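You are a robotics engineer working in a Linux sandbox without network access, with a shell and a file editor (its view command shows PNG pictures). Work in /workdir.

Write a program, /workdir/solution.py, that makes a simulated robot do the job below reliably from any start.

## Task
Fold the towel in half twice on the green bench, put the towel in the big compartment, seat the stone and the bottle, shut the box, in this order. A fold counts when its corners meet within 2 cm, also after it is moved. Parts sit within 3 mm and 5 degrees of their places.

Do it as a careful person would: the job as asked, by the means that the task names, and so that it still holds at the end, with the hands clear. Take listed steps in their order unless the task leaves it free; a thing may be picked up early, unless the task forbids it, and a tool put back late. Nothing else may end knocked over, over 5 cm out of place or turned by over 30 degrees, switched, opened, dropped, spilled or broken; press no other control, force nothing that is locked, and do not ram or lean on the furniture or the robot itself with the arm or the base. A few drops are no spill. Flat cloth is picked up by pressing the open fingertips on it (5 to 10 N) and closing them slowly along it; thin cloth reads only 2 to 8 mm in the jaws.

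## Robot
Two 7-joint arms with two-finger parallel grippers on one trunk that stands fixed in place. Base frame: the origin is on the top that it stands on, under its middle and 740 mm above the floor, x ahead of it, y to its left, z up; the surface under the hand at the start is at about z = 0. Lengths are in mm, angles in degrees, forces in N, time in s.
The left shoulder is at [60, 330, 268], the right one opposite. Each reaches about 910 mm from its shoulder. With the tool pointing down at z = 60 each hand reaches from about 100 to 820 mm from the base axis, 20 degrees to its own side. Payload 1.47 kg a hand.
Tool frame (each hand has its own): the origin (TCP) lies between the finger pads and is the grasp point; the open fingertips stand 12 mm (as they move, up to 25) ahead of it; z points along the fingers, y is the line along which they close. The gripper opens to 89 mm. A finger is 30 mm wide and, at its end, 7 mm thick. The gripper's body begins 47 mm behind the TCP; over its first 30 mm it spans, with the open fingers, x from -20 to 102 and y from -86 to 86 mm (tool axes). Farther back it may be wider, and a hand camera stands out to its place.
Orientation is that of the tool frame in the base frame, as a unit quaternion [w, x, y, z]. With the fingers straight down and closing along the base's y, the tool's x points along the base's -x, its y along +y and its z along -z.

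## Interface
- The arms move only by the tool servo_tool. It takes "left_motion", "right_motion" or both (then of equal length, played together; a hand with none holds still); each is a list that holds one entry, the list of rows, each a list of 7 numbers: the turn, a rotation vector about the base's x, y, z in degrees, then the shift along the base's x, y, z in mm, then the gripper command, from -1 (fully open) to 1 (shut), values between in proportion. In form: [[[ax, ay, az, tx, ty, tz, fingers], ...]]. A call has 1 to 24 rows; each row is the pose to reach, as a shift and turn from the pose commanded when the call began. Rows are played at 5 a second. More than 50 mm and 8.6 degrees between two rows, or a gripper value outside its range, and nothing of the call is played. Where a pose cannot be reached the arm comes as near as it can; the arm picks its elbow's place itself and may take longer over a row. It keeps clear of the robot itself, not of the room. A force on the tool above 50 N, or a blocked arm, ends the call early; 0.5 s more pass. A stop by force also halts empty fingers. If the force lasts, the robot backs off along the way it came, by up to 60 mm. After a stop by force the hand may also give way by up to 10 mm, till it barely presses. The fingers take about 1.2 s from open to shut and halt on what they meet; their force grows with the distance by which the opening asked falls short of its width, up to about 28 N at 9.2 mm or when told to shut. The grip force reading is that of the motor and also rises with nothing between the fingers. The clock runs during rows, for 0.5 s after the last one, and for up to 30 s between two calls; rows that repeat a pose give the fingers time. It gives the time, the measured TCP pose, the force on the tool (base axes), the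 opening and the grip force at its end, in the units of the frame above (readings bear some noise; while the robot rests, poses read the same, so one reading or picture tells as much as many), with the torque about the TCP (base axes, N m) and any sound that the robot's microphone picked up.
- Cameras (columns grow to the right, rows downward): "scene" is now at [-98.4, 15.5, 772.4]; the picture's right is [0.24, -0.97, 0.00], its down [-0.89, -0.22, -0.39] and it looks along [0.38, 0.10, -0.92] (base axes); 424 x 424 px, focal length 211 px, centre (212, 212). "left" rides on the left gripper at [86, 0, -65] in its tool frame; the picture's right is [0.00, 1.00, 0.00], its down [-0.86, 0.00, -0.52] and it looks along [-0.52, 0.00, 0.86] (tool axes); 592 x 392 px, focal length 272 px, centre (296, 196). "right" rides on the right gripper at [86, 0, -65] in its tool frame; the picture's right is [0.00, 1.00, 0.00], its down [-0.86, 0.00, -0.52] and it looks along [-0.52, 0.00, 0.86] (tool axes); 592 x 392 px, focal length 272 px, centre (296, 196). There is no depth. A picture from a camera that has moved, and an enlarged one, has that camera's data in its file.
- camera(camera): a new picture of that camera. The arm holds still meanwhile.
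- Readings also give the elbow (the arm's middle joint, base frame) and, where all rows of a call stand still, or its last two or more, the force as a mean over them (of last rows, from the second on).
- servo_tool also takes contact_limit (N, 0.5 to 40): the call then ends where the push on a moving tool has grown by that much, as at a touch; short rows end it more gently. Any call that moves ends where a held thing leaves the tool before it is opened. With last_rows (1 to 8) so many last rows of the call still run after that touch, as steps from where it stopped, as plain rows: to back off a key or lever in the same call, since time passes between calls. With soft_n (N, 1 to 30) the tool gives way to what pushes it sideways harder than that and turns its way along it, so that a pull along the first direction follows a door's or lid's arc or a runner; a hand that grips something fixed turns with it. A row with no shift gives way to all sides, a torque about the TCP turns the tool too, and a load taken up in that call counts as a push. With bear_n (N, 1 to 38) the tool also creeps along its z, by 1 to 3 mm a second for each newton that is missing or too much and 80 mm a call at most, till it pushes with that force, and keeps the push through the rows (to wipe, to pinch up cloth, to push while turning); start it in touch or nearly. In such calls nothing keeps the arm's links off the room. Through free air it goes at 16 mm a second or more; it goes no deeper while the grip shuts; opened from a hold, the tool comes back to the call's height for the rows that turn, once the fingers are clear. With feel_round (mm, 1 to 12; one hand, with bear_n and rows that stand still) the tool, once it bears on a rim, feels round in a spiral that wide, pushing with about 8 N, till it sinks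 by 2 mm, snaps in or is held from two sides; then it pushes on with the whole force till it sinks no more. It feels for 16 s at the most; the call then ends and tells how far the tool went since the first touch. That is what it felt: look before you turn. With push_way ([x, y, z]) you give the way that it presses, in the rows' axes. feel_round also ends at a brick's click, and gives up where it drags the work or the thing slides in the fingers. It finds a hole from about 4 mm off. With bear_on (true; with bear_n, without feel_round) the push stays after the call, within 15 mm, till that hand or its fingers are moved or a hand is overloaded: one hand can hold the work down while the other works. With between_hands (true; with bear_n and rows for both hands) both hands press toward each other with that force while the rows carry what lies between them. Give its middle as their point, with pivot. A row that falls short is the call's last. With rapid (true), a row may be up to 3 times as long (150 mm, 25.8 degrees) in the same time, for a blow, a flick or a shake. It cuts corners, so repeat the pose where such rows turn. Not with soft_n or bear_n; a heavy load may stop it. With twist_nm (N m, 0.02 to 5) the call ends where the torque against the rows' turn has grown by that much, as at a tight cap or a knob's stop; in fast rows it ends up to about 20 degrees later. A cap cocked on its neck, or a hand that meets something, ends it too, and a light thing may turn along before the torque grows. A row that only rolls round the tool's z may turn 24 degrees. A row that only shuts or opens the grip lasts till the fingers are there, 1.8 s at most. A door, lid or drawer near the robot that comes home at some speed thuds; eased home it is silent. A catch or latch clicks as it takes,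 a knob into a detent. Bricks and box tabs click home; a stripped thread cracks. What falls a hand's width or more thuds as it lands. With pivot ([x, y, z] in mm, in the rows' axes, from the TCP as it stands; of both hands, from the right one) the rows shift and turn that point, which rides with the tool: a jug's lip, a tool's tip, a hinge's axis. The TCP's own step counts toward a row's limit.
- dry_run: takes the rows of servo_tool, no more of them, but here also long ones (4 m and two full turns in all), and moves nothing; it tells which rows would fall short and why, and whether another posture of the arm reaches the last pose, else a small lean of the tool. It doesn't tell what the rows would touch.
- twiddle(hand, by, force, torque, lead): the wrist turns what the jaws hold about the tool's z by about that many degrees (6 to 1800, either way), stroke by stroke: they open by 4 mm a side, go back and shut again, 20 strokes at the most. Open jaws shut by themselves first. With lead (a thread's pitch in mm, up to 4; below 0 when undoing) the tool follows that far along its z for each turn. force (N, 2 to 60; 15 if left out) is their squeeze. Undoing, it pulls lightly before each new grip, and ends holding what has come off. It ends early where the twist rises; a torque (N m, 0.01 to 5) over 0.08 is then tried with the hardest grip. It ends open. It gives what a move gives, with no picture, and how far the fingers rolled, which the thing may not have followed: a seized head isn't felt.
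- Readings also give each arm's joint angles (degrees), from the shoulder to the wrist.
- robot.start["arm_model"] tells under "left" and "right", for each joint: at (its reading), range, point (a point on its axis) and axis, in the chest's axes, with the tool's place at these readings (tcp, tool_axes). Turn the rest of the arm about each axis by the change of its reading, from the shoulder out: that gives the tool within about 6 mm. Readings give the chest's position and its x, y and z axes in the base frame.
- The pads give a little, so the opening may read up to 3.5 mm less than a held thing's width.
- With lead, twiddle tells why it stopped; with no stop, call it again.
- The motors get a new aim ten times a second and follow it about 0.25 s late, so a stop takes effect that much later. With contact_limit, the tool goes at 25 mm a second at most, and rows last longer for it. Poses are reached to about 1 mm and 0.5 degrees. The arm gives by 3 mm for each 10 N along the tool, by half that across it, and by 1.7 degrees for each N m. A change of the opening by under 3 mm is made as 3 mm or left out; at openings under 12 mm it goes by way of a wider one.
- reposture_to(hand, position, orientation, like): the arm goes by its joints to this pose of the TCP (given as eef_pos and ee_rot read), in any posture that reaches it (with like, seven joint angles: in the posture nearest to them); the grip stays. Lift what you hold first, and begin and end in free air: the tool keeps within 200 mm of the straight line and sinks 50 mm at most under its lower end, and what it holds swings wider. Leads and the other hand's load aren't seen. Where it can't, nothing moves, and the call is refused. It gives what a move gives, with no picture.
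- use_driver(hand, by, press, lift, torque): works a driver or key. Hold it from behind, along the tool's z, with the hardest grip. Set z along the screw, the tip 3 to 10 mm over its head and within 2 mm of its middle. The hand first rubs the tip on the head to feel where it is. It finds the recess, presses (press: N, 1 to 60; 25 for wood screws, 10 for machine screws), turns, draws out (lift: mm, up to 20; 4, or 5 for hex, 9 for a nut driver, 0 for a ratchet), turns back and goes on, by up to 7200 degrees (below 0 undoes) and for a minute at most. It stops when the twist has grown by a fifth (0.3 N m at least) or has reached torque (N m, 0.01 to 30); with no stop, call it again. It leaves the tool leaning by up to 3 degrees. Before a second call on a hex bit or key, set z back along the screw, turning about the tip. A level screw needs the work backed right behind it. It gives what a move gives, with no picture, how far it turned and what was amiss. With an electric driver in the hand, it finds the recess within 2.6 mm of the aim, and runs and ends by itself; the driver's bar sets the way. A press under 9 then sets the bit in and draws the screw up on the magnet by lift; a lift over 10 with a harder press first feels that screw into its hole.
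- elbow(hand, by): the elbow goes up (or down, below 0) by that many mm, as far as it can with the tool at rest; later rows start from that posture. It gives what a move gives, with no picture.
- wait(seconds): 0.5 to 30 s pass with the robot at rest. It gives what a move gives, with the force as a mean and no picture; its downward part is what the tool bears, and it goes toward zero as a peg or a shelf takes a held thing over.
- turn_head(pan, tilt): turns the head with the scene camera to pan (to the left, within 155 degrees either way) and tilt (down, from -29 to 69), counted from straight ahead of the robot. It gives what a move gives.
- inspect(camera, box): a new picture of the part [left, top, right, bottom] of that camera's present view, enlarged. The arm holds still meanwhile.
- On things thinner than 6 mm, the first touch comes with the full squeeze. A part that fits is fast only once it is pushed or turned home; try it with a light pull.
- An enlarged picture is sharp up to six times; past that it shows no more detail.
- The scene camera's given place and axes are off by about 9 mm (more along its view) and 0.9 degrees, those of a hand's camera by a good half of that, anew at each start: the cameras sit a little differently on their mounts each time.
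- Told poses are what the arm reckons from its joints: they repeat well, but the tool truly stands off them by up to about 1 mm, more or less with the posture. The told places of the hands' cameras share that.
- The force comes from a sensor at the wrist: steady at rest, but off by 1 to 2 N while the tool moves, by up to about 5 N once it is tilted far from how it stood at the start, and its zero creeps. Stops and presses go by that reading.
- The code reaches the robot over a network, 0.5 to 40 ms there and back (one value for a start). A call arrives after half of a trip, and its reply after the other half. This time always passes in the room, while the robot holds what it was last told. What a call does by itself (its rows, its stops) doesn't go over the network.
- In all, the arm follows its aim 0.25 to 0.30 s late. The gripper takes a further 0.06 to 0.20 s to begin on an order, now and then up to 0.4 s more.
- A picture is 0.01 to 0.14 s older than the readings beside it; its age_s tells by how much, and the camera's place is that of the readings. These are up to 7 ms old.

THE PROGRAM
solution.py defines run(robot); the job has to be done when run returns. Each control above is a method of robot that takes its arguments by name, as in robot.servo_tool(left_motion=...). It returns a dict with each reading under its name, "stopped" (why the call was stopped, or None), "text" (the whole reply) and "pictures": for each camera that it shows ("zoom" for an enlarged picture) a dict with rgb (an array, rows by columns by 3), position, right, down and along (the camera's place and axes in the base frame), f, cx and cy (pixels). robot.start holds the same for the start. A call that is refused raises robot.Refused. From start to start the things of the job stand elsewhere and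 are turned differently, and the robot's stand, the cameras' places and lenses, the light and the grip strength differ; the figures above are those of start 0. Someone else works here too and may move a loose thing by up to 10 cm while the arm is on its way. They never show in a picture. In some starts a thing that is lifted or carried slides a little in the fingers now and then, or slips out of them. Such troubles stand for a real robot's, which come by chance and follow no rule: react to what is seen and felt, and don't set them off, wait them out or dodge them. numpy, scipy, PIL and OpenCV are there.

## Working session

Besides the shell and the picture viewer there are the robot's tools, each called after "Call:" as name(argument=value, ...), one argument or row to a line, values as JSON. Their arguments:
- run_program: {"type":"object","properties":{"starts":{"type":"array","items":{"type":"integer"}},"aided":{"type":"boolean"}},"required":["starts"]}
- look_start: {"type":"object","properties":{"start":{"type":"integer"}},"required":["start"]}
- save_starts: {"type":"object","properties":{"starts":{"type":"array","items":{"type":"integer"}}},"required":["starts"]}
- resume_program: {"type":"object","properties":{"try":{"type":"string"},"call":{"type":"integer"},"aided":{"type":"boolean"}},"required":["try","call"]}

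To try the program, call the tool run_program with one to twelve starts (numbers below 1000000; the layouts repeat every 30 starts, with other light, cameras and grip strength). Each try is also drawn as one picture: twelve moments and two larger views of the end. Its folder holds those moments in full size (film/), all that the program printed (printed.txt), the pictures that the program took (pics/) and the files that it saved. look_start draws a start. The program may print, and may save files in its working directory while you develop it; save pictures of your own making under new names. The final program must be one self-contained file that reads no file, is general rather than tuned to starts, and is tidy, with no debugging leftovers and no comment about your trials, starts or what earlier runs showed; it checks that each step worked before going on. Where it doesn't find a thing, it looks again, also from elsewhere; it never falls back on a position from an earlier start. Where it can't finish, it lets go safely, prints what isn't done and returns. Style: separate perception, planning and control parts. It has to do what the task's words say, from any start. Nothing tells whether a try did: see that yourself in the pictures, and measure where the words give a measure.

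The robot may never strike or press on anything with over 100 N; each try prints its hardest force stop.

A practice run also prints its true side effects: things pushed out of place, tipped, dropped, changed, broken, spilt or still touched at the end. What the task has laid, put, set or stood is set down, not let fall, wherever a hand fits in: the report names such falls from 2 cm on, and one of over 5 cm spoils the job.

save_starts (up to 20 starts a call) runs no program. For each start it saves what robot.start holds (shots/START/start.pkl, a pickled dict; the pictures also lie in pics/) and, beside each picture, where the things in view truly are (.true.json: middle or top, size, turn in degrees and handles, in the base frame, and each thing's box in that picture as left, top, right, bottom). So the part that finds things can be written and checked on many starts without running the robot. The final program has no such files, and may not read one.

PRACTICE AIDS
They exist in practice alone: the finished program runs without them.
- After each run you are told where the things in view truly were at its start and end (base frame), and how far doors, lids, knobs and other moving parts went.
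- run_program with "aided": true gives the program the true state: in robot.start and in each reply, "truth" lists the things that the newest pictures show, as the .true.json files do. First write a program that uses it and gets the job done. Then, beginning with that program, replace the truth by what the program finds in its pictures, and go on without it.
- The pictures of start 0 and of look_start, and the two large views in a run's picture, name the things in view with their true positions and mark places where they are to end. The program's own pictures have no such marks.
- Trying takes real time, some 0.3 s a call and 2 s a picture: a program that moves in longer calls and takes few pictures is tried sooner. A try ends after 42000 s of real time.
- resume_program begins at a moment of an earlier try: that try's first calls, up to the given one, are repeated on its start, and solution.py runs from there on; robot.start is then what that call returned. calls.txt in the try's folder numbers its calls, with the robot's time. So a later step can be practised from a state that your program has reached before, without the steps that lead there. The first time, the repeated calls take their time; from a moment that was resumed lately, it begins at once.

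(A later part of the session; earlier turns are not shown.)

```bash
cd /workdir && wc -l src/*.py dev/*.py && cat src/a_head.py src/g_strokes.py
```

```text
   237 src/a_head.py
   103 src/b_view.py
   285 src/c_edges.py
    92 src/d_towel.py
   146 src/e_arm.py
    97 src/f_route.py
   142 src/g_parts.py
   410 src/g_strokes.py
   306 src/h_control.py
   191 src/i_parts.py
   162 src/j_folder.py
    14 dev/bite.py
    15 dev/bite2.py
     6 dev/build.py
    48 dev/calib.py
    22 dev/calib2.py
    21 dev/calib3.py
    27 dev/calib4.py
     4 dev/cat.py
    23 dev/cloth.py
    21 dev/colors.py
    39 dev/e1.py
    34 dev/e2.py
    47 dev/e3.py
    44 dev/e4.py
    41 dev/e5.py
    32 dev/e6.py
    36 dev/e7.py
    40 dev/e8.py
    32 dev/e9.py
     7 dev/ed.py
    22 dev/edge1.py
     5 dev/fake.py
    65 dev/feas.py
    10 dev/heap.py
    38 dev/iktest.py
  2171 dev/lib.py
    30 dev/maps.py
    19 dev/maps2.py
    15 dev/mont.py
    21 dev/p1.py
     8 dev/p2.py
    30 dev/res.py
    16 dev/rigid.py
    24 dev/sc1.py
    12 dev/show.py
    23 dev/side.py
    17 dev/space.py
    24 dev/stow.py
    17 dev/survey.py
    13 dev/t1.py
    31 dev/t2.py
    11 dev/t3.py
    10 dev/t4.py
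    21 dev/t5.py
    35 dev/t6.py
    44 dev/tail.py
    20 dev/truth.py
    14 dev/tw0.py
    13 dev/tw1.py
    19 dev/tw2.py
    19 dev/views.py
    19 dev/x1.py
    94 dev/xl2.py
   106 dev/xlib.py
  5760 total
"""Fold the towel twice, pack the cleaning kit and shut its box.

Lengths are in mm and angles in degrees, in the robot's base frame, unless a name says otherwise.
The file has four parts: perception (pictures to poses), planning (poses to motions),
control (motions to robot calls) and the job, which ties them together step by step.
"""
import copy
import itertools
from dataclasses import dataclass, field, replace
from functools import cached_property

import cv2
import numpy as np
from scipy import ndimage
from scipy.optimize import least_squares
from scipy.spatial.transform import Rotation

HANDS = ("left", "right")
UP = np.array([0.0, 0.0, 1.0])
FULL_OPENING = 89.0


class Trouble(Exception):
    """A step did not work out; the caller may look again and retry."""


# ======================================================================================
# Geometry shared by all parts
# ======================================================================================

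def other(hand):
    return HANDS[hand == "left"]


def unit(vector):
    vector = np.asarray(vector, float)
    return vector / np.maximum(np.linalg.norm(vector, axis=-1, keepdims=True), 1e-9)


def norm(vector):
    return np.linalg.norm(vector, axis=-1)


def heading(vector):
    vector = np.asarray(vector, float)
    return np.degrees(np.arctan2(vector[..., 1], vector[..., 0]))


def direction(angle):
    angle = np.radians(angle)
    return np.stack([np.cos(angle), np.sin(angle)], -1)


def left_of(vector):
    vector = np.asarray(vector, float)
    return np.stack([-vector[..., 1], vector[..., 0]], -1)


def wrap(angle, period=360.0):
    return (angle + period / 2) % period - period / 2


def at_height(xy, z):
    xy = np.asarray(xy, float)[..., :2]
    return np.concatenate([xy, np.broadcast_to(z, xy.shape[:-1])[..., None]], -1)


def turn(axis, angle):
    """Rotation matrices about the axis 0, 1 or 2, for one angle or an array of angles."""
    angle = np.radians(angle)
    i, j = (axis + 1) % 3, (axis + 2) % 3
    matrix = np.zeros(np.shape(angle) + (3, 3))
    matrix[..., axis, axis] = 1.0
    matrix[..., i, i] = matrix[..., j, j] = np.cos(angle)
    matrix[..., j, i] = np.sin(angle)
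    matrix[..., i, j] = -matrix[..., j, i]
    return matrix


def turn_vector(matrix):
    return Rotation.from_matrix(matrix).as_rotvec(degrees=True)


def turn_matrix(vector):
    return Rotation.from_rotvec(vector, degrees=True).as_matrix()


FINGERS_DOWN = np.diag([-1.0, 1.0, -1.0])


def tool_axes(yaw, pitch=0.0, roll=0.0):
    """Fingers down with the camera on the side opposite to `yaw`; a positive pitch leans the wrist that way too."""
    return turn(2, yaw) @ turn(0, roll) @ turn(1, pitch) @ FINGERS_DOWN


def tip_length(opening):
    """How far the fingertips stand ahead of the tool's origin; the fingers swing on links of 55 mm."""
    return np.sqrt(55.0 ** 2 - (opening / 2 - 9.0) ** 2) - 30.0


@dataclass
class Pose:
    point: np.ndarray
    axes: np.ndarray

    def shifted(self, shift):
        return Pose(self.point + shift, self.axes)

    def at(self, z):
        return Pose(at_height(self.point, z), self.axes)

    def outward(self, local):
        return self.point + np.asarray(local, float) @ self.axes.T

    def inward(self, points):
        return (np.asarray(points, float) - self.point) @ self.axes

    def then(self, local):
        return Pose(self.point + (self.axes @ local.point[..., None])[..., 0], self.axes @ local.axes)

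    def __getitem__(self, index):
        return Pose(self.point[index], self.axes[index])

    def inverse(self):
        return Pose(-self.point @ self.axes, self.axes.T)


@dataclass
class Rect:
    """An upright prism on the bench: a rectangle with its first side along `yaw`, grown all round by `rim`."""
    centre: np.ndarray
    yaw: float
    size: tuple
    height: float = 0.0
    rim: float = 0.0

    def outward(self, local):
        local = np.asarray(local, float)
        along = direction(self.yaw)
        return self.centre + local[..., :1] * along + local[..., 1:2] * left_of(along)

    def inward(self, points):
        along = direction(self.yaw)
        return (np.asarray(points, float)[..., :2] - self.centre) @ np.stack([along, left_of(along)], 1)

    def corners(self):
        return self.outward(np.array([[1, 1], [-1, 1], [-1, -1], [1, -1]]) * (np.array(self.size) / 2 + self.rim))

    def lattice(self, spacing):
        steps = [np.linspace(-side / 2, side / 2, int(side / spacing) + 2) for side in self.size]
        return self.outward(np.stack(np.meshgrid(*steps), -1).reshape(-1, 2))

    def distance(self, points):
        """Signed distance from the outline, negative inside."""
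        along, across = np.moveaxis(np.abs(self.inward(points)) - np.array(self.size) / 2, -1, 0)
        return np.sqrt(along.clip(0) ** 2 + across.clip(0) ** 2) + np.maximum(along, across).clip(max=0) - self.rim


def disc(centre, radius, height=0.0):
    return Rect(np.asarray(centre, float)[:2], 0.0, (0.0, 0.0), height, radius)


def bounding_rect(points, height=0.0):
    centre, size, yaw = cv2.minAreaRect(np.asarray(points, np.float32)[:, :2].copy())
    if size[0] < size[1]:
        size, yaw = size[::-1], yaw + 90
    return Rect(np.array(centre), yaw, size, height)


def cuboid(length, width, low, high):
    return np.array(list(itertools.product((-length / 2, length / 2), (-width / 2, width / 2), (low, high))))


def drum(radius, low, high):
    return np.concatenate([at_height(radius * direction(np.arange(0, 360, 15)), z) for z in (low, high)])


# ======================================================================================
# The things of the job and the fixed parts of the robot
# ======================================================================================

BOTTLE_BODY, BOTTLE_CAP = drum(13.9, 0, 30.5), drum(6.9, 35, 44.3)
HULLS = {"box": cuboid(202, 264, 0, 62), "shut box": cuboid(202, 264, 0, 67), "lid": cuboid(202, 264, 6, 11),
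         "stone": cuboid(75, 25, 0, 25), "bottle": np.r_[BOTTLE_BODY, BOTTLE_CAP]}
KNOB = drum(15, 11, 39)
BOX_WALL, BOX_FLOOR, INSERT_TOP = 7.0, 6.0, 20.0
COMPARTMENT = Rect(np.array([0.0, -31.0]), 0.0, (188.0, 188.0))
SEATS = {"stone": (37.6, 88.15, 8.0), "bottle": (-50.05, 89.9, 8.0), "lid": (0.0, 0.0, 56.0)}
POCKETS = {"stone": cuboid(76.6, 26.4, 12, 12) + SEATS["stone"], "bottle": drum(14.8, 12, 12) + SEATS["bottle"]}
TOWEL_SIDE = 305.0
SHOULDER = {"left": np.array([60.0, 330.0, 268.0]), "right": np.array([60.0, -330.0, 268.0])}
FEET = [disc((x, side * 330), radius, height) for x, radius, height in ((60, 63, 14), (60, 50, 268), (-15, 25, 60))
        for side in (1, -1)] + [disc((0, 0), 46, 100)]


@dataclass
class Thing:
    """A rigid thing; its pose is that of the middle of its underside."""
    name: str
    pose: Pose

    @property
    def upright(self):
        return self.pose.axes[2, 2] > 0.9

    @property
    def yaw(self):
        return float(heading(self.pose.axes[:, 0 if self.upright else 2]))

    @property
    def prism(self):
        points = self.pose.outward(np.r_[HULLS[self.name], KNOB] if self.name == "lid" else HULLS[self.name])
        return bounding_rect(points, points[:, 2].max())

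    @property
    def centre(self):
        return self.prism.centre

    @property
    def floor(self):
        """The height of what it rests on."""
        return self.pose.point[2] - (0.0 if self.upright else 14.0)

    @property
    def skin(self):
        """Points all over its top and its underside."""
        low = self.pose.outward(HULLS[self.name])[:, 2].min()
        return np.concatenate([at_height(self.prism.lattice(45), z) for z in (low, self.prism.height)])


def standing(xy, yaw, z=0.0):
    return Pose(at_height(xy, z), turn(2, yaw))


def lying(xy, yaw, z=0.0):
    """The pose of the bottle on its side, with its middle over `xy` and its cap towards `yaw`."""
    return Pose(at_height(xy - 22.5 * direction(yaw), z + 14.0), turn(2, yaw) @ turn(1, 90))


# ======================================================================================
# Planning: handling the towel
#
# Every step with the towel is a stroke: the jaws bite an edge, lift the towel till it hangs,
# take it to a station and lay it down there. A frame is (x, y, facing); that of a bite faces
# from the edge into the cloth. A jaw's state is its frame, then its height and its tilt.
# ======================================================================================

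BITE_DEPTH, CORNER_ROOM, LEAST_SPAN = 15.0, 50.0, 88.0
FULL_SPAN = TOWEL_SIDE - 2 * CORNER_ROOM
HALF_SIDE = TOWEL_SIDE / 2
SPANS = (LEAST_SPAN, 145.0, FULL_SPAN)
BERTH = {"stone": 50.0, "bottle": 80.0, "lid": 12.0}
TILTS = (0.0, 20.0, -20.0, 40.0, -40.0)


def placed(frames, along, across=0.0, turned=0.0):
    """The frames that lie ahead of and to the left of the given ones."""
    ahead = direction(frames[..., 2])
    return np.concatenate([frames[..., :2] + along * ahead + across * left_of(ahead), frames[..., 2:3] + turned], -1)


@dataclass(frozen=True)
class Jaw:
    """A hand at the towel's edge, with its camera to the left (side 1) or right (-1) and its wrist leaning that way."""
    hand: str
    side: int
    lean: float = 0.0

    def pose(self, state, opening=3.0):
        axes = tool_axes(state[..., 2] - 90 * self.side, -self.lean, self.side * state[..., 4])
        tips = at_height(state[..., :2], state[..., 3] + 15 * np.sin(np.radians(abs(self.lean))))
        return Pose(tips - tip_length(opening) * axes[..., 2], axes)


@dataclass(frozen=True)
class Stroke:
    """`kind` is "spread", "halve", "quarter" or "stow"; the jaws hold at `offsets` to the left of the cloth's middle."""
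    kind: str
    offsets: tuple
    width: float
    length: float = 240.0

    @property
    def span(self):
        return self.offsets[0] - self.offsets[-1]

    @property
    def way(self):
        """(along, height) of the jaws at the station."""
        if self.kind == "spread":
            drop = 360.0 - 0.3 * min(self.span, FULL_SPAN)
            return (self.length, drop), (self.length - 215.0, 115.0), (0.0, 6.0)
        if self.kind == "stow":
            return (70.0, 280.0), (85.0, 190.0), (30.0, 140.0), (-28.0, 75.0), (-55.0, 16.0)
        return (-25.0, 285.0), (215.0, 115.0), (110.0, 85.0), (20.0, 7.0)

    @property
    def sheet(self):
        """The part of the bench that the cloth sweeps, in the station's frame."""
        first, last = (-25.0, self.length - 10) if self.kind == "spread" else (-25.0, 185.0)
        return Rect(np.array([(first + last) / 2, 0.0]), 0.0, (last - first, self.width))

    @property
    def stances(self):
        """The ways to put the hands on the bites, which are listed from left to right."""
        if not self.span:
            return [(Jaw(hand, side),) for hand in HANDS for side in (1, -1)]
        lean = float(np.interp(self.span, (LEAST_SPAN, 180), (24, 0)))
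        ways = [(1, lean / 2, -1, lean / 2), (1, 0.0, -1, max(lean, 16.0)), (1, max(lean, 16.0), -1, 0.0)]
        ways += [(side, 0.0, side, 0.0) for side in (1, -1) if self.span > 180]
        return [(Jaw(hands[0], *way[:2]), Jaw(hands[1], *way[2:])) for hands in (HANDS, HANDS[::-1]) for way in ways]

    def next_holds(self, frames):
        """The holds that the towel offers once this stroke has laid it at these stations."""
        holds = []
        for end in (1, -1):
            inside = end * (self.width / 2 - BITE_DEPTH)
            if self.kind == "halve":
                alongs = (CORNER_ROOM + LEAST_SPAN - 2, CORNER_ROOM - 2)[::end]
                stroke = Stroke("quarter", tuple(end * (along - HALF_SIDE / 2) for along in alongs), HALF_SIDE)
                holds.append(Hold(stroke, [placed(frames, along, inside, -90 * end) for along in alongs]))
            elif self.kind == "quarter" and end * sum(self.offsets) < 0:
                continue
            elif self.kind == "quarter":
                holds.append(Hold(STOW, [placed(frames, 17.0, end * (17.0 - HALF_SIDE / 2), 45 * end)]))
            elif self.kind == "spread" and not self.span:
                holds.append(Hold(spreading(LEAST_SPAN, end), [placed(frames, 200 + along * end, end * 50, -90 * end) for along in (44, -44)]))
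            elif self.kind == "spread" and end * sum(self.offsets) >= 0:
                holds.append(Hold(HALVE, [placed(frames, 130 + along * end, inside, -90 * end) for along in (95, -95)]))
        if self.kind == "spread" and self.span >= FULL_SPAN:
            holds.append(Hold(HALVE, [placed(frames, self.length - 50, -offset, 180) for offset in HALVE.offsets]))
        return holds


@dataclass
class Hold:
    """The frames of the bites for a stroke, and a cost for how little it promises."""
    stroke: Stroke
    bites: list
    cost: float = 0.0


def spreading(span, end, length=325.0):
    """The stroke that lays the towel out from jaws `span` apart, with a corner by the left (end 1) or the right one."""
    width = min(TOWEL_SIDE, span + 150.0)
    outer = min(width / 2 - CORNER_ROOM, span) if span < FULL_SPAN else span / 2
    return Stroke("spread", tuple(sorted({end * outer, end * (outer - span)}, reverse=True)), width, length)


HALVE = Stroke("halve", (FULL_SPAN / 2, -FULL_SPAN / 2), TOWEL_SIDE)
STOW = Stroke("stow", (0.0,), HALF_SIDE)


def unfolding_holds(towel):
    """The holds that bring a rumpled towel nearer to hanging flat from both ends of one edge."""
    def bite(index):
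        return placed(np.r_[towel.at(index), towel.inward(index)], BITE_DEPTH)

    def pair(first, second):
        left, right = bite(min(first, second)), bite(max(first, second))
        facing = heading(left_of(right[:2] - left[:2]))
        return [np.r_[frame[:2], facing + np.clip(wrap(frame[2] - facing), -35, 35)] for frame in (left, right)]
< truncated lines 430-461 >
... Rect(bite[:2], bite[2], (0, 0)).inward(towel.outline).T
            bite[:] = placed(bite, ahead[np.abs(aside) < 12].min() + (21.0 if hold.stroke is STOW else BITE_DEPTH + 2))
    return holds


def arm_margin(hand, joints, room, opening):
    """How far a working arm is from its limits and from the room."""
    tool = arm_chain(hand, joints)[2]
    prisms = [prism for prism in (*room.prisms.values(), *FEET[:2], *FEET[4:]) if (tool.point[..., 2] < prism.height + 100).any()]
    points = gripper_points(opening)
    return np.min([3 * (joint_slack(joints) - 3), reach_slack(joints), room_gap(hand, joints, room.walls) - 13,
                   3 * things_gap(tool, points, prisms), things_gap(tool, points, FEET[2:4]) - 21,
                   2 * np.nan_to_num(80 - np.abs(joints[..., 4]))], axis=0)


def pair_margin(joints):
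    return 5 * (arms_gap({**{hand: resting_posture(hand) for hand in HANDS}, **joints}) - 4)


def poise(stance, frames, height, tilts, room, opening=3.0):
    """Tilts each jaw at its frames so as to give its arm most room. Returns the states, the margins and the windings.

    A winding counts the full turns by which a wrist differs from its jaw's facing; it cannot change on the way.
    """
    frames = np.array(frames)
    states = np.concatenate([frames, np.broadcast_to([height, 0.0], frames.shape[:2] + (2,))], -1)
    joints, margins = np.full(frames.shape[:2] + (7,), np.nan), np.full(frames.shape[:2], -99.0)
    for (index, jaw), tilt in itertools.product(enumerate(stance), tilts):
        tight = np.flatnonzero(margins[index] < 25)
        trial = upright_posture(jaw.hand, jaw.pose(np.c_[states[index, tight, :4], np.full(len(tight), tilt)], opening))
        tight, trial = tight[np.isfinite(trial[:, 0])], trial[np.isfinite(trial[:, 0])]
        margin = arm_margin(jaw.hand, trial, room, opening)
        better = margin > margins[index, tight] + 4
        states[index, tight[better], 4] = tilt
        joints[index, tight[better]], margins[index, tight[better]] = trial[better], margin[better]
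    margin = np.minimum(margins.min(0), pair_margin({jaw.hand: postures for jaw, postures in zip(stance, joints)}))
    return states, margin, windings(stance, states, joints)


def windings(stance, states, joints):
    turns = [(posture[..., 0] - posture[..., 6] - state[..., 2] + 90 * jaw.side) / 360
             for jaw, state, posture in zip(stance, states, joints)]
    return np.nan_to_num(np.round(turns)).astype(int)


def tightness(margin):
    """The cost of working with so little room."""
    return np.where(margin > 0, 100 / (np.clip(margin, 0, 40) + 4), np.inf)


def widened(state, span):
    """The same state with the jaws that far apart."""
    middle = state[:, :2].mean(0)
    return np.c_[middle + span / 2 * unit(state[:, :2] - middle), state[:, 2:]]


def glide(states, step):
    """Closely spaced states of the jaws through the given ones; two jaws turn about their middle."""
    rows = []
    for start, goal in zip(states, states[1:]):
        turned = (goal - start)[:, 2].mean()
        middles = start[:, :2].mean(0), goal[:, :2].mean(0)
        spokes = start[:, :2] - middles[0], (goal[:, :2] - middles[1]) @ turn(2, turned)[:2, :2]
        length = norm((goal - start)[:, [0, 1, 3]].mean(0)) + abs(np.radians(turned)) * norm(spokes).max() + norm(spokes[1] - spokes[0]).max()
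        for part in np.linspace(0, 1, int(max(length / step, norm((goal - start)[:, [2, 4]]).max() / 7)) + 2)[1:]:
            state = start + (goal - start) * part
            state[:, :2] = state[:, :2].mean(0) + (spokes[0] + (spokes[1] - spokes[0]) * part) @ turn(2, -turned * part)[:2, :2]
            rows.append(state)
    return np.array(rows)


def way_margin(stance, joints, states, room):
    """The least margin of the arms as they follow the jaws through these states."""
    rows = glide(states, 45.0)
    postures = {jaw.hand: follow(jaw.hand, joints[jaw.hand], jaw.pose(rows[:, index])) for index, jaw in enumerate(stance)}
    return min([pair_margin(postures).min()] + [arm_margin(hand, postures[hand], room, 3.0).min() for hand in postures])


@dataclass
class Course:
    """A planned stroke: the jaws' states from the bite till they hang at the station, and from there till they let go."""
    stroke: Stroke
    stance: tuple
    station: np.ndarray
    carry: list
    lay: list
    cost: float

    def sweeps(self, towel, points):
        """How far points lie from the part of the bench that the towel and the jaws pass over."""
        middle = self.carry[-2][:, :2].mean(0)
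        spots = [towel.outline, middle + 0.3 * self.stroke.width * direction(np.arange(0, 360, 45))]
        spots += [jaw.pose(state).outward(gripper_points(56.0))[:36, :2] for jaw, state in zip(self.stance, self.carry[0])]
        if self.stroke.kind == "stow":
            del spots[1]
        else:
            spots += [np.array([placed(self.station, *corner)[:2] for corner in self.stroke.sheet.corners()])]
        hull = cv2.convexHull(np.concatenate(spots).astype(np.float32))[:, 0]
        normals = -left_of(unit(np.roll(hull, -1, 0) - hull))
        return (points @ normals.T - (hull * normals).sum(1)).max(-1)


class StrokePlanner:
    """Finds for a hold the hands and the station from which all later strokes can be made too."""

    DEAD_END, IN_THE_WAY = 70.0, {"stone": 5.0, "bottle": 5.0, "lid": 8.0}

    def __init__(self, room, box):
        self.box, self.room = box, room.without("towel", *self.IN_THE_WAY)
        self.loose = {}
        self.grid = Grid(room.bench.centre, np.ptp(room.bench.corners(), axis=0) / 2, 8.0)
        self.clearance = self.room.clearance(self.grid.points)
        self.stations, self.bitings, self.costs = {}, {}, {}

    def mind(self, room):
        """Takes into account where the loose things lie; they can be moved out of the way, at a cost."""
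        self.loose = {name: prism for name, prism in room.prisms.items() if name in self.IN_THE_WAY}
        self.costs = {}

    def _sheets(self, stroke, frames):
        return np.stack([placed(frames, *point)[..., :2] for point in stroke.sheet.lattice(50)], -2)

    def _free_frames(self, stroke):
        """Stations at which the cloth has room, and how much."""
        if stroke.kind == "stow":
            centre = self.box.pose.outward(at_height(COMPARTMENT.centre, 0.0))
            return np.array([(*centre[:2], self.box.yaw + turned) for turned in range(45, 360, 90)]), np.full(4, 99.0)
        frames = np.array(list(itertools.product(range(0, 680, 22), range(-506, 507, 22), range(0, 360, 15))), float)
        middles = placed(frames, stroke.sheet.centre[0])[:, :2]
        frames = frames[np.max([norm(middles - SHOULDER[hand][:2]) for hand in HANDS], axis=0) < 760]
        margins = self.grid.read(self.clearance, self._sheets(stroke, frames), -99.0).min(1)
        free = np.flatnonzero(margins > 0)
        free = free[np.linspace(0, len(free) - 1, min(len(free), 2500)).astype(int)]
        return frames[free], margins[free]

    def _workable(self, stroke, stance):
        """The stations at which a stance can make a stroke, their own costs and the hands' difference in winding."""
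        if (stroke, stance) not in self.stations:
            if stroke not in self.stations:
                self.stations[stroke] = self._free_frames(stroke)
            frames, margins = self.stations[stroke]
            first = None
            for key in stroke.way[::-1]:
                _, margin, winding = self._poise_at(stroke, stance, frames, key)
                first = winding if first is None else first
                keep = (margin > 0) & (winding == first).all(0)
                frames, margins, first = frames[keep], np.minimum(margins, margin)[keep], first[:, keep]
            self.stations[stroke, stance] = frames, tightness(margins), first[0] - first[-1]
        return self.stations[stroke, stance]

    def _poise_at(self, stroke, stance, frames, key):
        along, height = key
        room = self.room.with_open_box() if stroke.kind == "stow" else self.room
        tilts, opening = (TILTS, 3.0) if height > 50 else (TILTS[:3 if stroke.kind == "spread" else 1], 30.0)
        return poise(stance, [placed(frames, along, offset) for offset in stroke.offsets], height, tilts, room, opening)

    def _taking(self, hold, stance):
        """The jaws' states at the bite and once lifted, what it costs to take the hold so, and the windings."""
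        height = hold.stroke.way[0][1] * (0.6 if hold.stroke.kind in ("spread", "halve") else 0.9)
        bitten, margin, winding = poise(stance, hold.bites, 0.0, TILTS[:1], self.room, 56.0)
        lifted, good = bitten.copy(), margin > 0
        ahead = np.mean([direction(frames[good, 2]) for frames in hold.bites], axis=0) * 0.2 * height
        lifted[:, good], high, high_winding = poise(stance, [frames[good] + at_height(ahead, 0.0) for frames in hold.bites], height, TILTS, self.room)
        margin[good] = np.where((high_winding == winding[:, good]).all(0), np.minimum(margin[good], high), 0.0)
        return [bitten, lifted], tightness(margin) + sum(jaw.lean ** 2 for jaw in stance) / 80, winding

    def _total_costs(self, stroke, stance):
        """For each workable station, the cost of this stroke and of the best run of strokes after it."""
        if (stroke, stance) not in self.costs:
            frames, costs, _ = self._workable(stroke, stance)
            if (stroke, stance) not in self.bitings:
                self.bitings[stroke, stance] = [(hold.stroke, later, *self._taking(hold, later)[1:])
                                                for hold in stroke.next_holds(frames) for later in hold.stroke.stances]
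            onward = np.full(len(frames), 0.0 if stroke.kind == "stow" else np.inf)
            for next_stroke, later, cost, winding in self.bitings[stroke, stance]:
                if np.isfinite(cost).any():
                    totals, twists = self._total_costs(next_stroke, later), self._workable(next_stroke, later)[2]
                    best = np.array([totals[twists == twist].min(initial=np.inf) for twist in (0, 1, 2, -2, -1)])
                    onward = np.minimum(onward, cost + best[(winding[0] - winding[-1]).clip(-2, 2)])
            onward = np.minimum(onward, onward.min(initial=300.0) + self.DEAD_END)
            sheets = self._sheets(stroke, frames)
            self.costs[stroke, stance] = costs + onward + sum(
                self.IN_THE_WAY[name] * (prism.distance(sheets).min(-1, initial=999) < BERTH[name]) for name, prism in self.loose.items())
        return self.costs[stroke, stance]

    def onward(self, stroke, stance, carry, joints, tries=12):
        """The best course for jaws that start from these postures and first pass the states `carry`, or None."""
        frames, _, twists = self._workable(stroke, stance)
        winding = windings(stance, carry[0], [joints[jaw.hand] for jaw in stance])
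        costs = self._total_costs(stroke, stance) + norm(frames[:, :2] - carry[0][0, :2]) / 150
        costs = np.where(twists == winding[0] - winding[-1], costs, np.inf)
        room = self.room.with_open_box()
        for _ in range(tries):
            if not np.isfinite(costs).any():
                break
            best = costs.argmin()
            keys = [self._poise_at(stroke, stance, frames[best:best + 1], key) for key in stroke.way]
            unwind = 360.0 * (keys[0][2][0, 0] - winding[0])
            lay = [states[:, 0] + [0, 0, unwind, 0, 0] for states, _, _ in keys]
            middle = glide([carry[-1], lay[0]], 10.0)
            middle = middle[len(middle) // 2]
            middle[:, 3] = lay[0][:, 3]
            for pull in (0.0, 0.3, 0.6):
                via = middle + np.r_[pull * ((420.0, 0.0) - middle[:, :2].mean(0)), 0, 0, 0]
                if way_margin(stance, joints, [*carry, via, *lay], room) > 0:
                    return Course(stroke, stance, frames[best] + [0, 0, unwind], [*carry, via, lay[0]], lay[1:], costs[best])
            costs[(norm(frames[:, :2] - frames[best, :2]) < 40) & (np.abs(wrap(frames[:, 2] - frames[best, 2])) < 20)] = np.inf
        return None

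    def courses(self, holds):
        """Courses for these holds, the most promising first."""
        options = []
        for hold in holds:
            for stance in hold.stroke.stances:
                carry, cost, winding = self._taking(replace(hold, bites=[frame[None] for frame in hold.bites]), stance)
                if np.isfinite(cost[0]):
                    same = self._workable(hold.stroke, stance)[2] == winding[0] - winding[-1]
                    total = hold.cost + cost[0] + self._total_costs(hold.stroke, stance)[same].min(initial=np.inf)
                    options.append((total, hold.stroke, stance, [states[:, 0] for states in carry]))
        for total, stroke, stance, carry in sorted(options, key=lambda option: option[0]):
            joints = {jaw.hand: upright_posture(jaw.hand, jaw.pose(state)) for jaw, state in zip(stance, carry[0])}
            course = self.onward(stroke, stance, carry, joints)
            if course:
                yield replace(course, cost=total)


def plan_approach(course, room):
    """Postures just over the bites, as (hand, joints) in the order in which the hands can go there, or None."""
    over = course.carry[0] + [0, 0, 0, 85.0, 0]
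    span = norm(over[0, :2] - over[-1, :2])
    for apart, order in itertools.product((0, 50, 100, 160), itertools.permutations(range(len(over)))):
        postures, approach = {hand: resting_posture(hand) for hand in HANDS}, []
        for index in order:
            hand, state = course.stance[index].hand, widened(over, span + apart * len(approach))[index]
            joints = upright_posture(hand, course.stance[index].pose(state))
            refused = any(arm == hand and np.abs(joints - posture).max() < 2 for arm, posture in room.refused)
            if refused or arm_margin(hand, joints, room, 56.0) <= 0 or arms_gap({**postures, hand: joints}) < 33 or not find_route(
                    hand, postures[hand], joints, lambda trial: posture_gap(hand, trial, room, postures[other(hand)], 56.0), room):
                break
            postures[hand] = joints
            approach.append((hand, joints))
        else:
            return approach
    return None


def plan_parking(thing, course, towel, room):
    """A carry that takes a thing out of a course's way, and as far as can be out of the reach that the hands share."""
    def cost_of(points):
        shared = np.max([norm(points - SHOULDER[hand][:2]) for hand in HANDS], axis=0).min(1)
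        return 0.3 * (850 - shared).clip(0) + 3 * (BERTH[thing.name] + 25 - course.sweeps(towel, points).min(1)).clip(0)

    carries = (plan_carry(thing, goals, costs, room) for goals, costs in free_poses(thing, room, cost_of))
    return next((carry for carry in carries if carry), None)
```

```bash
cd /workdir && cat src/j_folder.py
```

```text
class Folder:
    """Handles the towel."""

    # How each kind of stroke bites: the opening, and the tilt that puts the outer finger lower than the inner one.
    BITES = {"spread": (48.0, 1.5), "halve": (46.0, 1.5), "quarter": (48.0, 3.5), "stow": (60.0, 5.0)}

    def __init__(self, place, packer):
        self.place, self.arms, self.eyes, self.packer = place, place.arms, place.eyes, packer
        self.planner = StrokePlanner(place.room, place.things["box"])
        self.stance = self.state = None
        self.failed_bites = []

    @property
    def hands(self):
        return [jaw.hand for jaw in self.stance]

    @property
    def joints(self):
        return {hand: self.arms.joints(hand) for hand in self.hands}

    def _poses(self, state, opening=3.0):
        return {jaw.hand: jaw.pose(own, opening) for jaw, own in zip(self.stance, state)}

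    def _check_grip(self):
        if min(map(self.arms.width, self.hands)) < 0.8:
            raise Trouble("the towel is not in the fingers")

    def _glide(self, states, step, settle=0, **options):
        rows = [self._poses(state) for state in glide([self.state, *states], step)]
        rows += rows[-1:] * settle
        touched = self.arms.play({hand: [row[hand] for row in rows] for hand in self.hands}, **options)
        self.state = states[-1].copy()
        return touched

    def _choose(self, holds):
        """The best course for one of the holds, with the loose things taken out of its way."""
        place = self.place
        holds = [replace(hold, cost=hold.cost + 25 * sum(norm(bite[:2] - spot) < 30 for bite in hold.bites for spot in self.failed_bites))
                 for hold in holds]
        self.planner.mind(place.room)
        for course in self.planner.courses(holds):
            approach = plan_approach(course, place.room.without(*SEATS))
            if approach:
                for name in SEATS:
                    self._clear(name, course)
                return course, approach
        raise Trouble("the hands do not get at the towel")

    def _clear(self, name, course):
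        place = self.place
        for _ in range(6):
            if name not in place.things or course.sweeps(place.towel, place.things[name].prism.lattice(15)).min() > BERTH[name]:
                return
            try:
                place.measure(name)
                self.packer.put_aside(name, lambda thing: plan_parking(thing, course, place.towel, place.room))
            except Trouble:
                continue

    def _bite(self, course, approach):
        arms, place = self.arms, self.place
        opening, tilt = self.BITES[course.stroke.kind]
        place.rest(other(approach[0][0]))
        place.rise(approach[0][0])
        arms.grip({hand: opening for hand, _ in approach})
        self.failed_bites += list(course.carry[0][:, :2])
        for hand, joints in approach:
            place.go(hand, joints)
        self.stance, self.state = course.stance, course.carry[0] + [0, 0, 0, 6.0, tilt]
        arms.move(self._poses(self.state + [0, 0, 0, 50.0, 0], opening), step=20.0, settle=1)
        arms.move(self._poses(self.state, opening), step=6.0, contact_limit=6.0)
        if max(arms.pose(hand).point[2] - pose.point[2] for hand, pose in self._poses(self.state, opening).items()) > 14:
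            raise Trouble("the fingers met something under the towel")
        if not place.towel.is_seen_by(self.eyes.look(self.hands[0])):
            raise Trouble("the towel is not where it was")
        closing = opening * np.array([1, 1, 1, 1, 2 / 3, 1 / 3, 0, 0])
        arms.play({hand: [arms.aim[hand]] * len(closing) for hand in self.hands}, dict.fromkeys(self.hands, closing), bear_n=8.0)
        arms.move(self._poses(self.state), settle=1)
        note("bitten", [(arms.width(hand), arms.reply[hand + "_gripper_force"]) for hand in self.hands])
        self._check_grip()
        if max(map(arms.width, self.hands)) > 20:
            raise Trouble("the fingers hold more than cloth")
        self.failed_bites = []

    def _stretch(self, most):
        """Draws the jaws apart till the edge is taut. Returns their span, or None if it stays slack."""
        start, room = self.state, self.planner.room
        spans = np.arange(most, norm(start[0, :2] - start[1, :2]), -12.0)
        span = next((span for span in spans if way_margin(self.stance, self.joints, [start, widened(start, span)], room) > 0), None)
        if span is None or not self._glide([widened(start, span)], 1.8, contact_limit=3.0):
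            return None
        tips = [self.arms.pose(hand).outward([0, 0, tip_length(3.0)])[:2] for hand in self.hands]
        note("taut", [self.arms.force(hand) for hand in self.hands])
        self.state = widened(start, norm(tips[0] - tips[1]) - 2.0)
        self.arms.move(self._poses(self.state))
        return norm(tips[0] - tips[1])

    def _course_for_span(self, course):
        """Stretches the held edge. Returns the course that suits how long it turns out to be."""
        stroke = course.stroke
        span = self._stretch(FULL_SPAN + 14)
        note("span", span)
        if stroke.kind == "halve" and span and span > FULL_SPAN - 16:
            return course
        held, end = norm(self.state[0, :2] - self.state[1, :2]), 1 if sum(stroke.offsets) >= 0 else -1
        for width, length in itertools.product([width for width in SPANS[::-1] if width < held + 25], (325.0, 240.0)):
            start = widened(self.state, min(width, held))
            onward = self.planner.onward(spreading(width, end, length), self.stance, [self.state, start], self.joints)
            if onward:
                self._glide([widened(state, min(width, held)) for state in onward.carry[1:]], 32.0, settle=2)
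                return onward
        return course

    def _aim_at_edge(self, course):
        """The jaws' last state and the station, moved so that the held edge comes onto the one that lies on the bench."""
        stroke, station = course.stroke, course.station
        towels = [Towel([self.eyes.look(hand)], self.place.bench) for hand in self.hands]
        corners = [towel.corner_near(placed(station, 0.0, side * stroke.width / 2)[:2], station[2] - 45 * side, 75.0)
                   for towel, side in zip(towels, (1, -1))]
        note("resting", corners)
        if None in corners:
            raise Trouble("the lower corners of the towel do not lie flat")
        facing = station[2] + wrap(heading(left_of(corners[1].point - corners[0].point)) - station[2])
        frames = [placed(np.r_[corner.point, facing], 0.0, -side * stroke.width / 2) for corner, side in zip(corners, (1, -1))]
        station = np.mean(frames, axis=0) if stroke.kind == "halve" else frames[sum(stroke.offsets) > 0]
        landing = course.lay[-1].copy()
        landing[:, :3] = [placed(station, stroke.way[-1][0], offset) for offset in stroke.offsets]
        return landing, station

    def let_go(self, opening=56.0):
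        arms = self.arms
        if self.stance:
            hands, self.stance = self.hands, None
            arms.grip(dict.fromkeys(hands, opening))
            middle = np.mean([arms.aim[hand].point for hand in hands], axis=0)
            arms.move({hand: arms.aim[hand].shifted(max(100 - middle[2], 1.0) * UP) for hand in hands}, step=20.0)
            arms.move({hand: arms.aim[hand].shifted(25 * UP + 20 * unit(arms.aim[hand].point - middle)) for hand in hands})

    def make(self, holds):
        """Makes the stroke of the best of these holds. Returns it with the frame at which the towel was laid."""
        course, approach = self._choose(holds)
        note("COURSE", course.stroke, course.stance, course.cost, course.carry[0][:, :3].round().tolist(), course.station)
        try:
            self._bite(course, approach)
            self._glide(course.carry[1:], 32.0, settle=2)
            self._check_grip()
            if course.stroke.span and course.stroke.kind != "quarter":
                course = self._course_for_span(course)
            span, station = norm(self.state[0, :2] - self.state[-1, :2]), course.station
            lay = [widened(state, min(span, course.stroke.span + 10)) for state in course.lay]
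            if course.stroke.kind in ("halve", "quarter"):
                self._glide(lay[:-1], 24.0, settle=1)
                landing, station = self._aim_at_edge(course)
                landing = widened(landing, span)
                lay = [np.c_[placed(landing, 20.0), landing[:, 3:] + [33.0, 0]], landing]
            self._glide(lay, 20.0)
            self._check_grip()
        finally:
            self.let_go(26.0 if course.stroke.kind == "stow" else 56.0)
        return course.stroke, station
```

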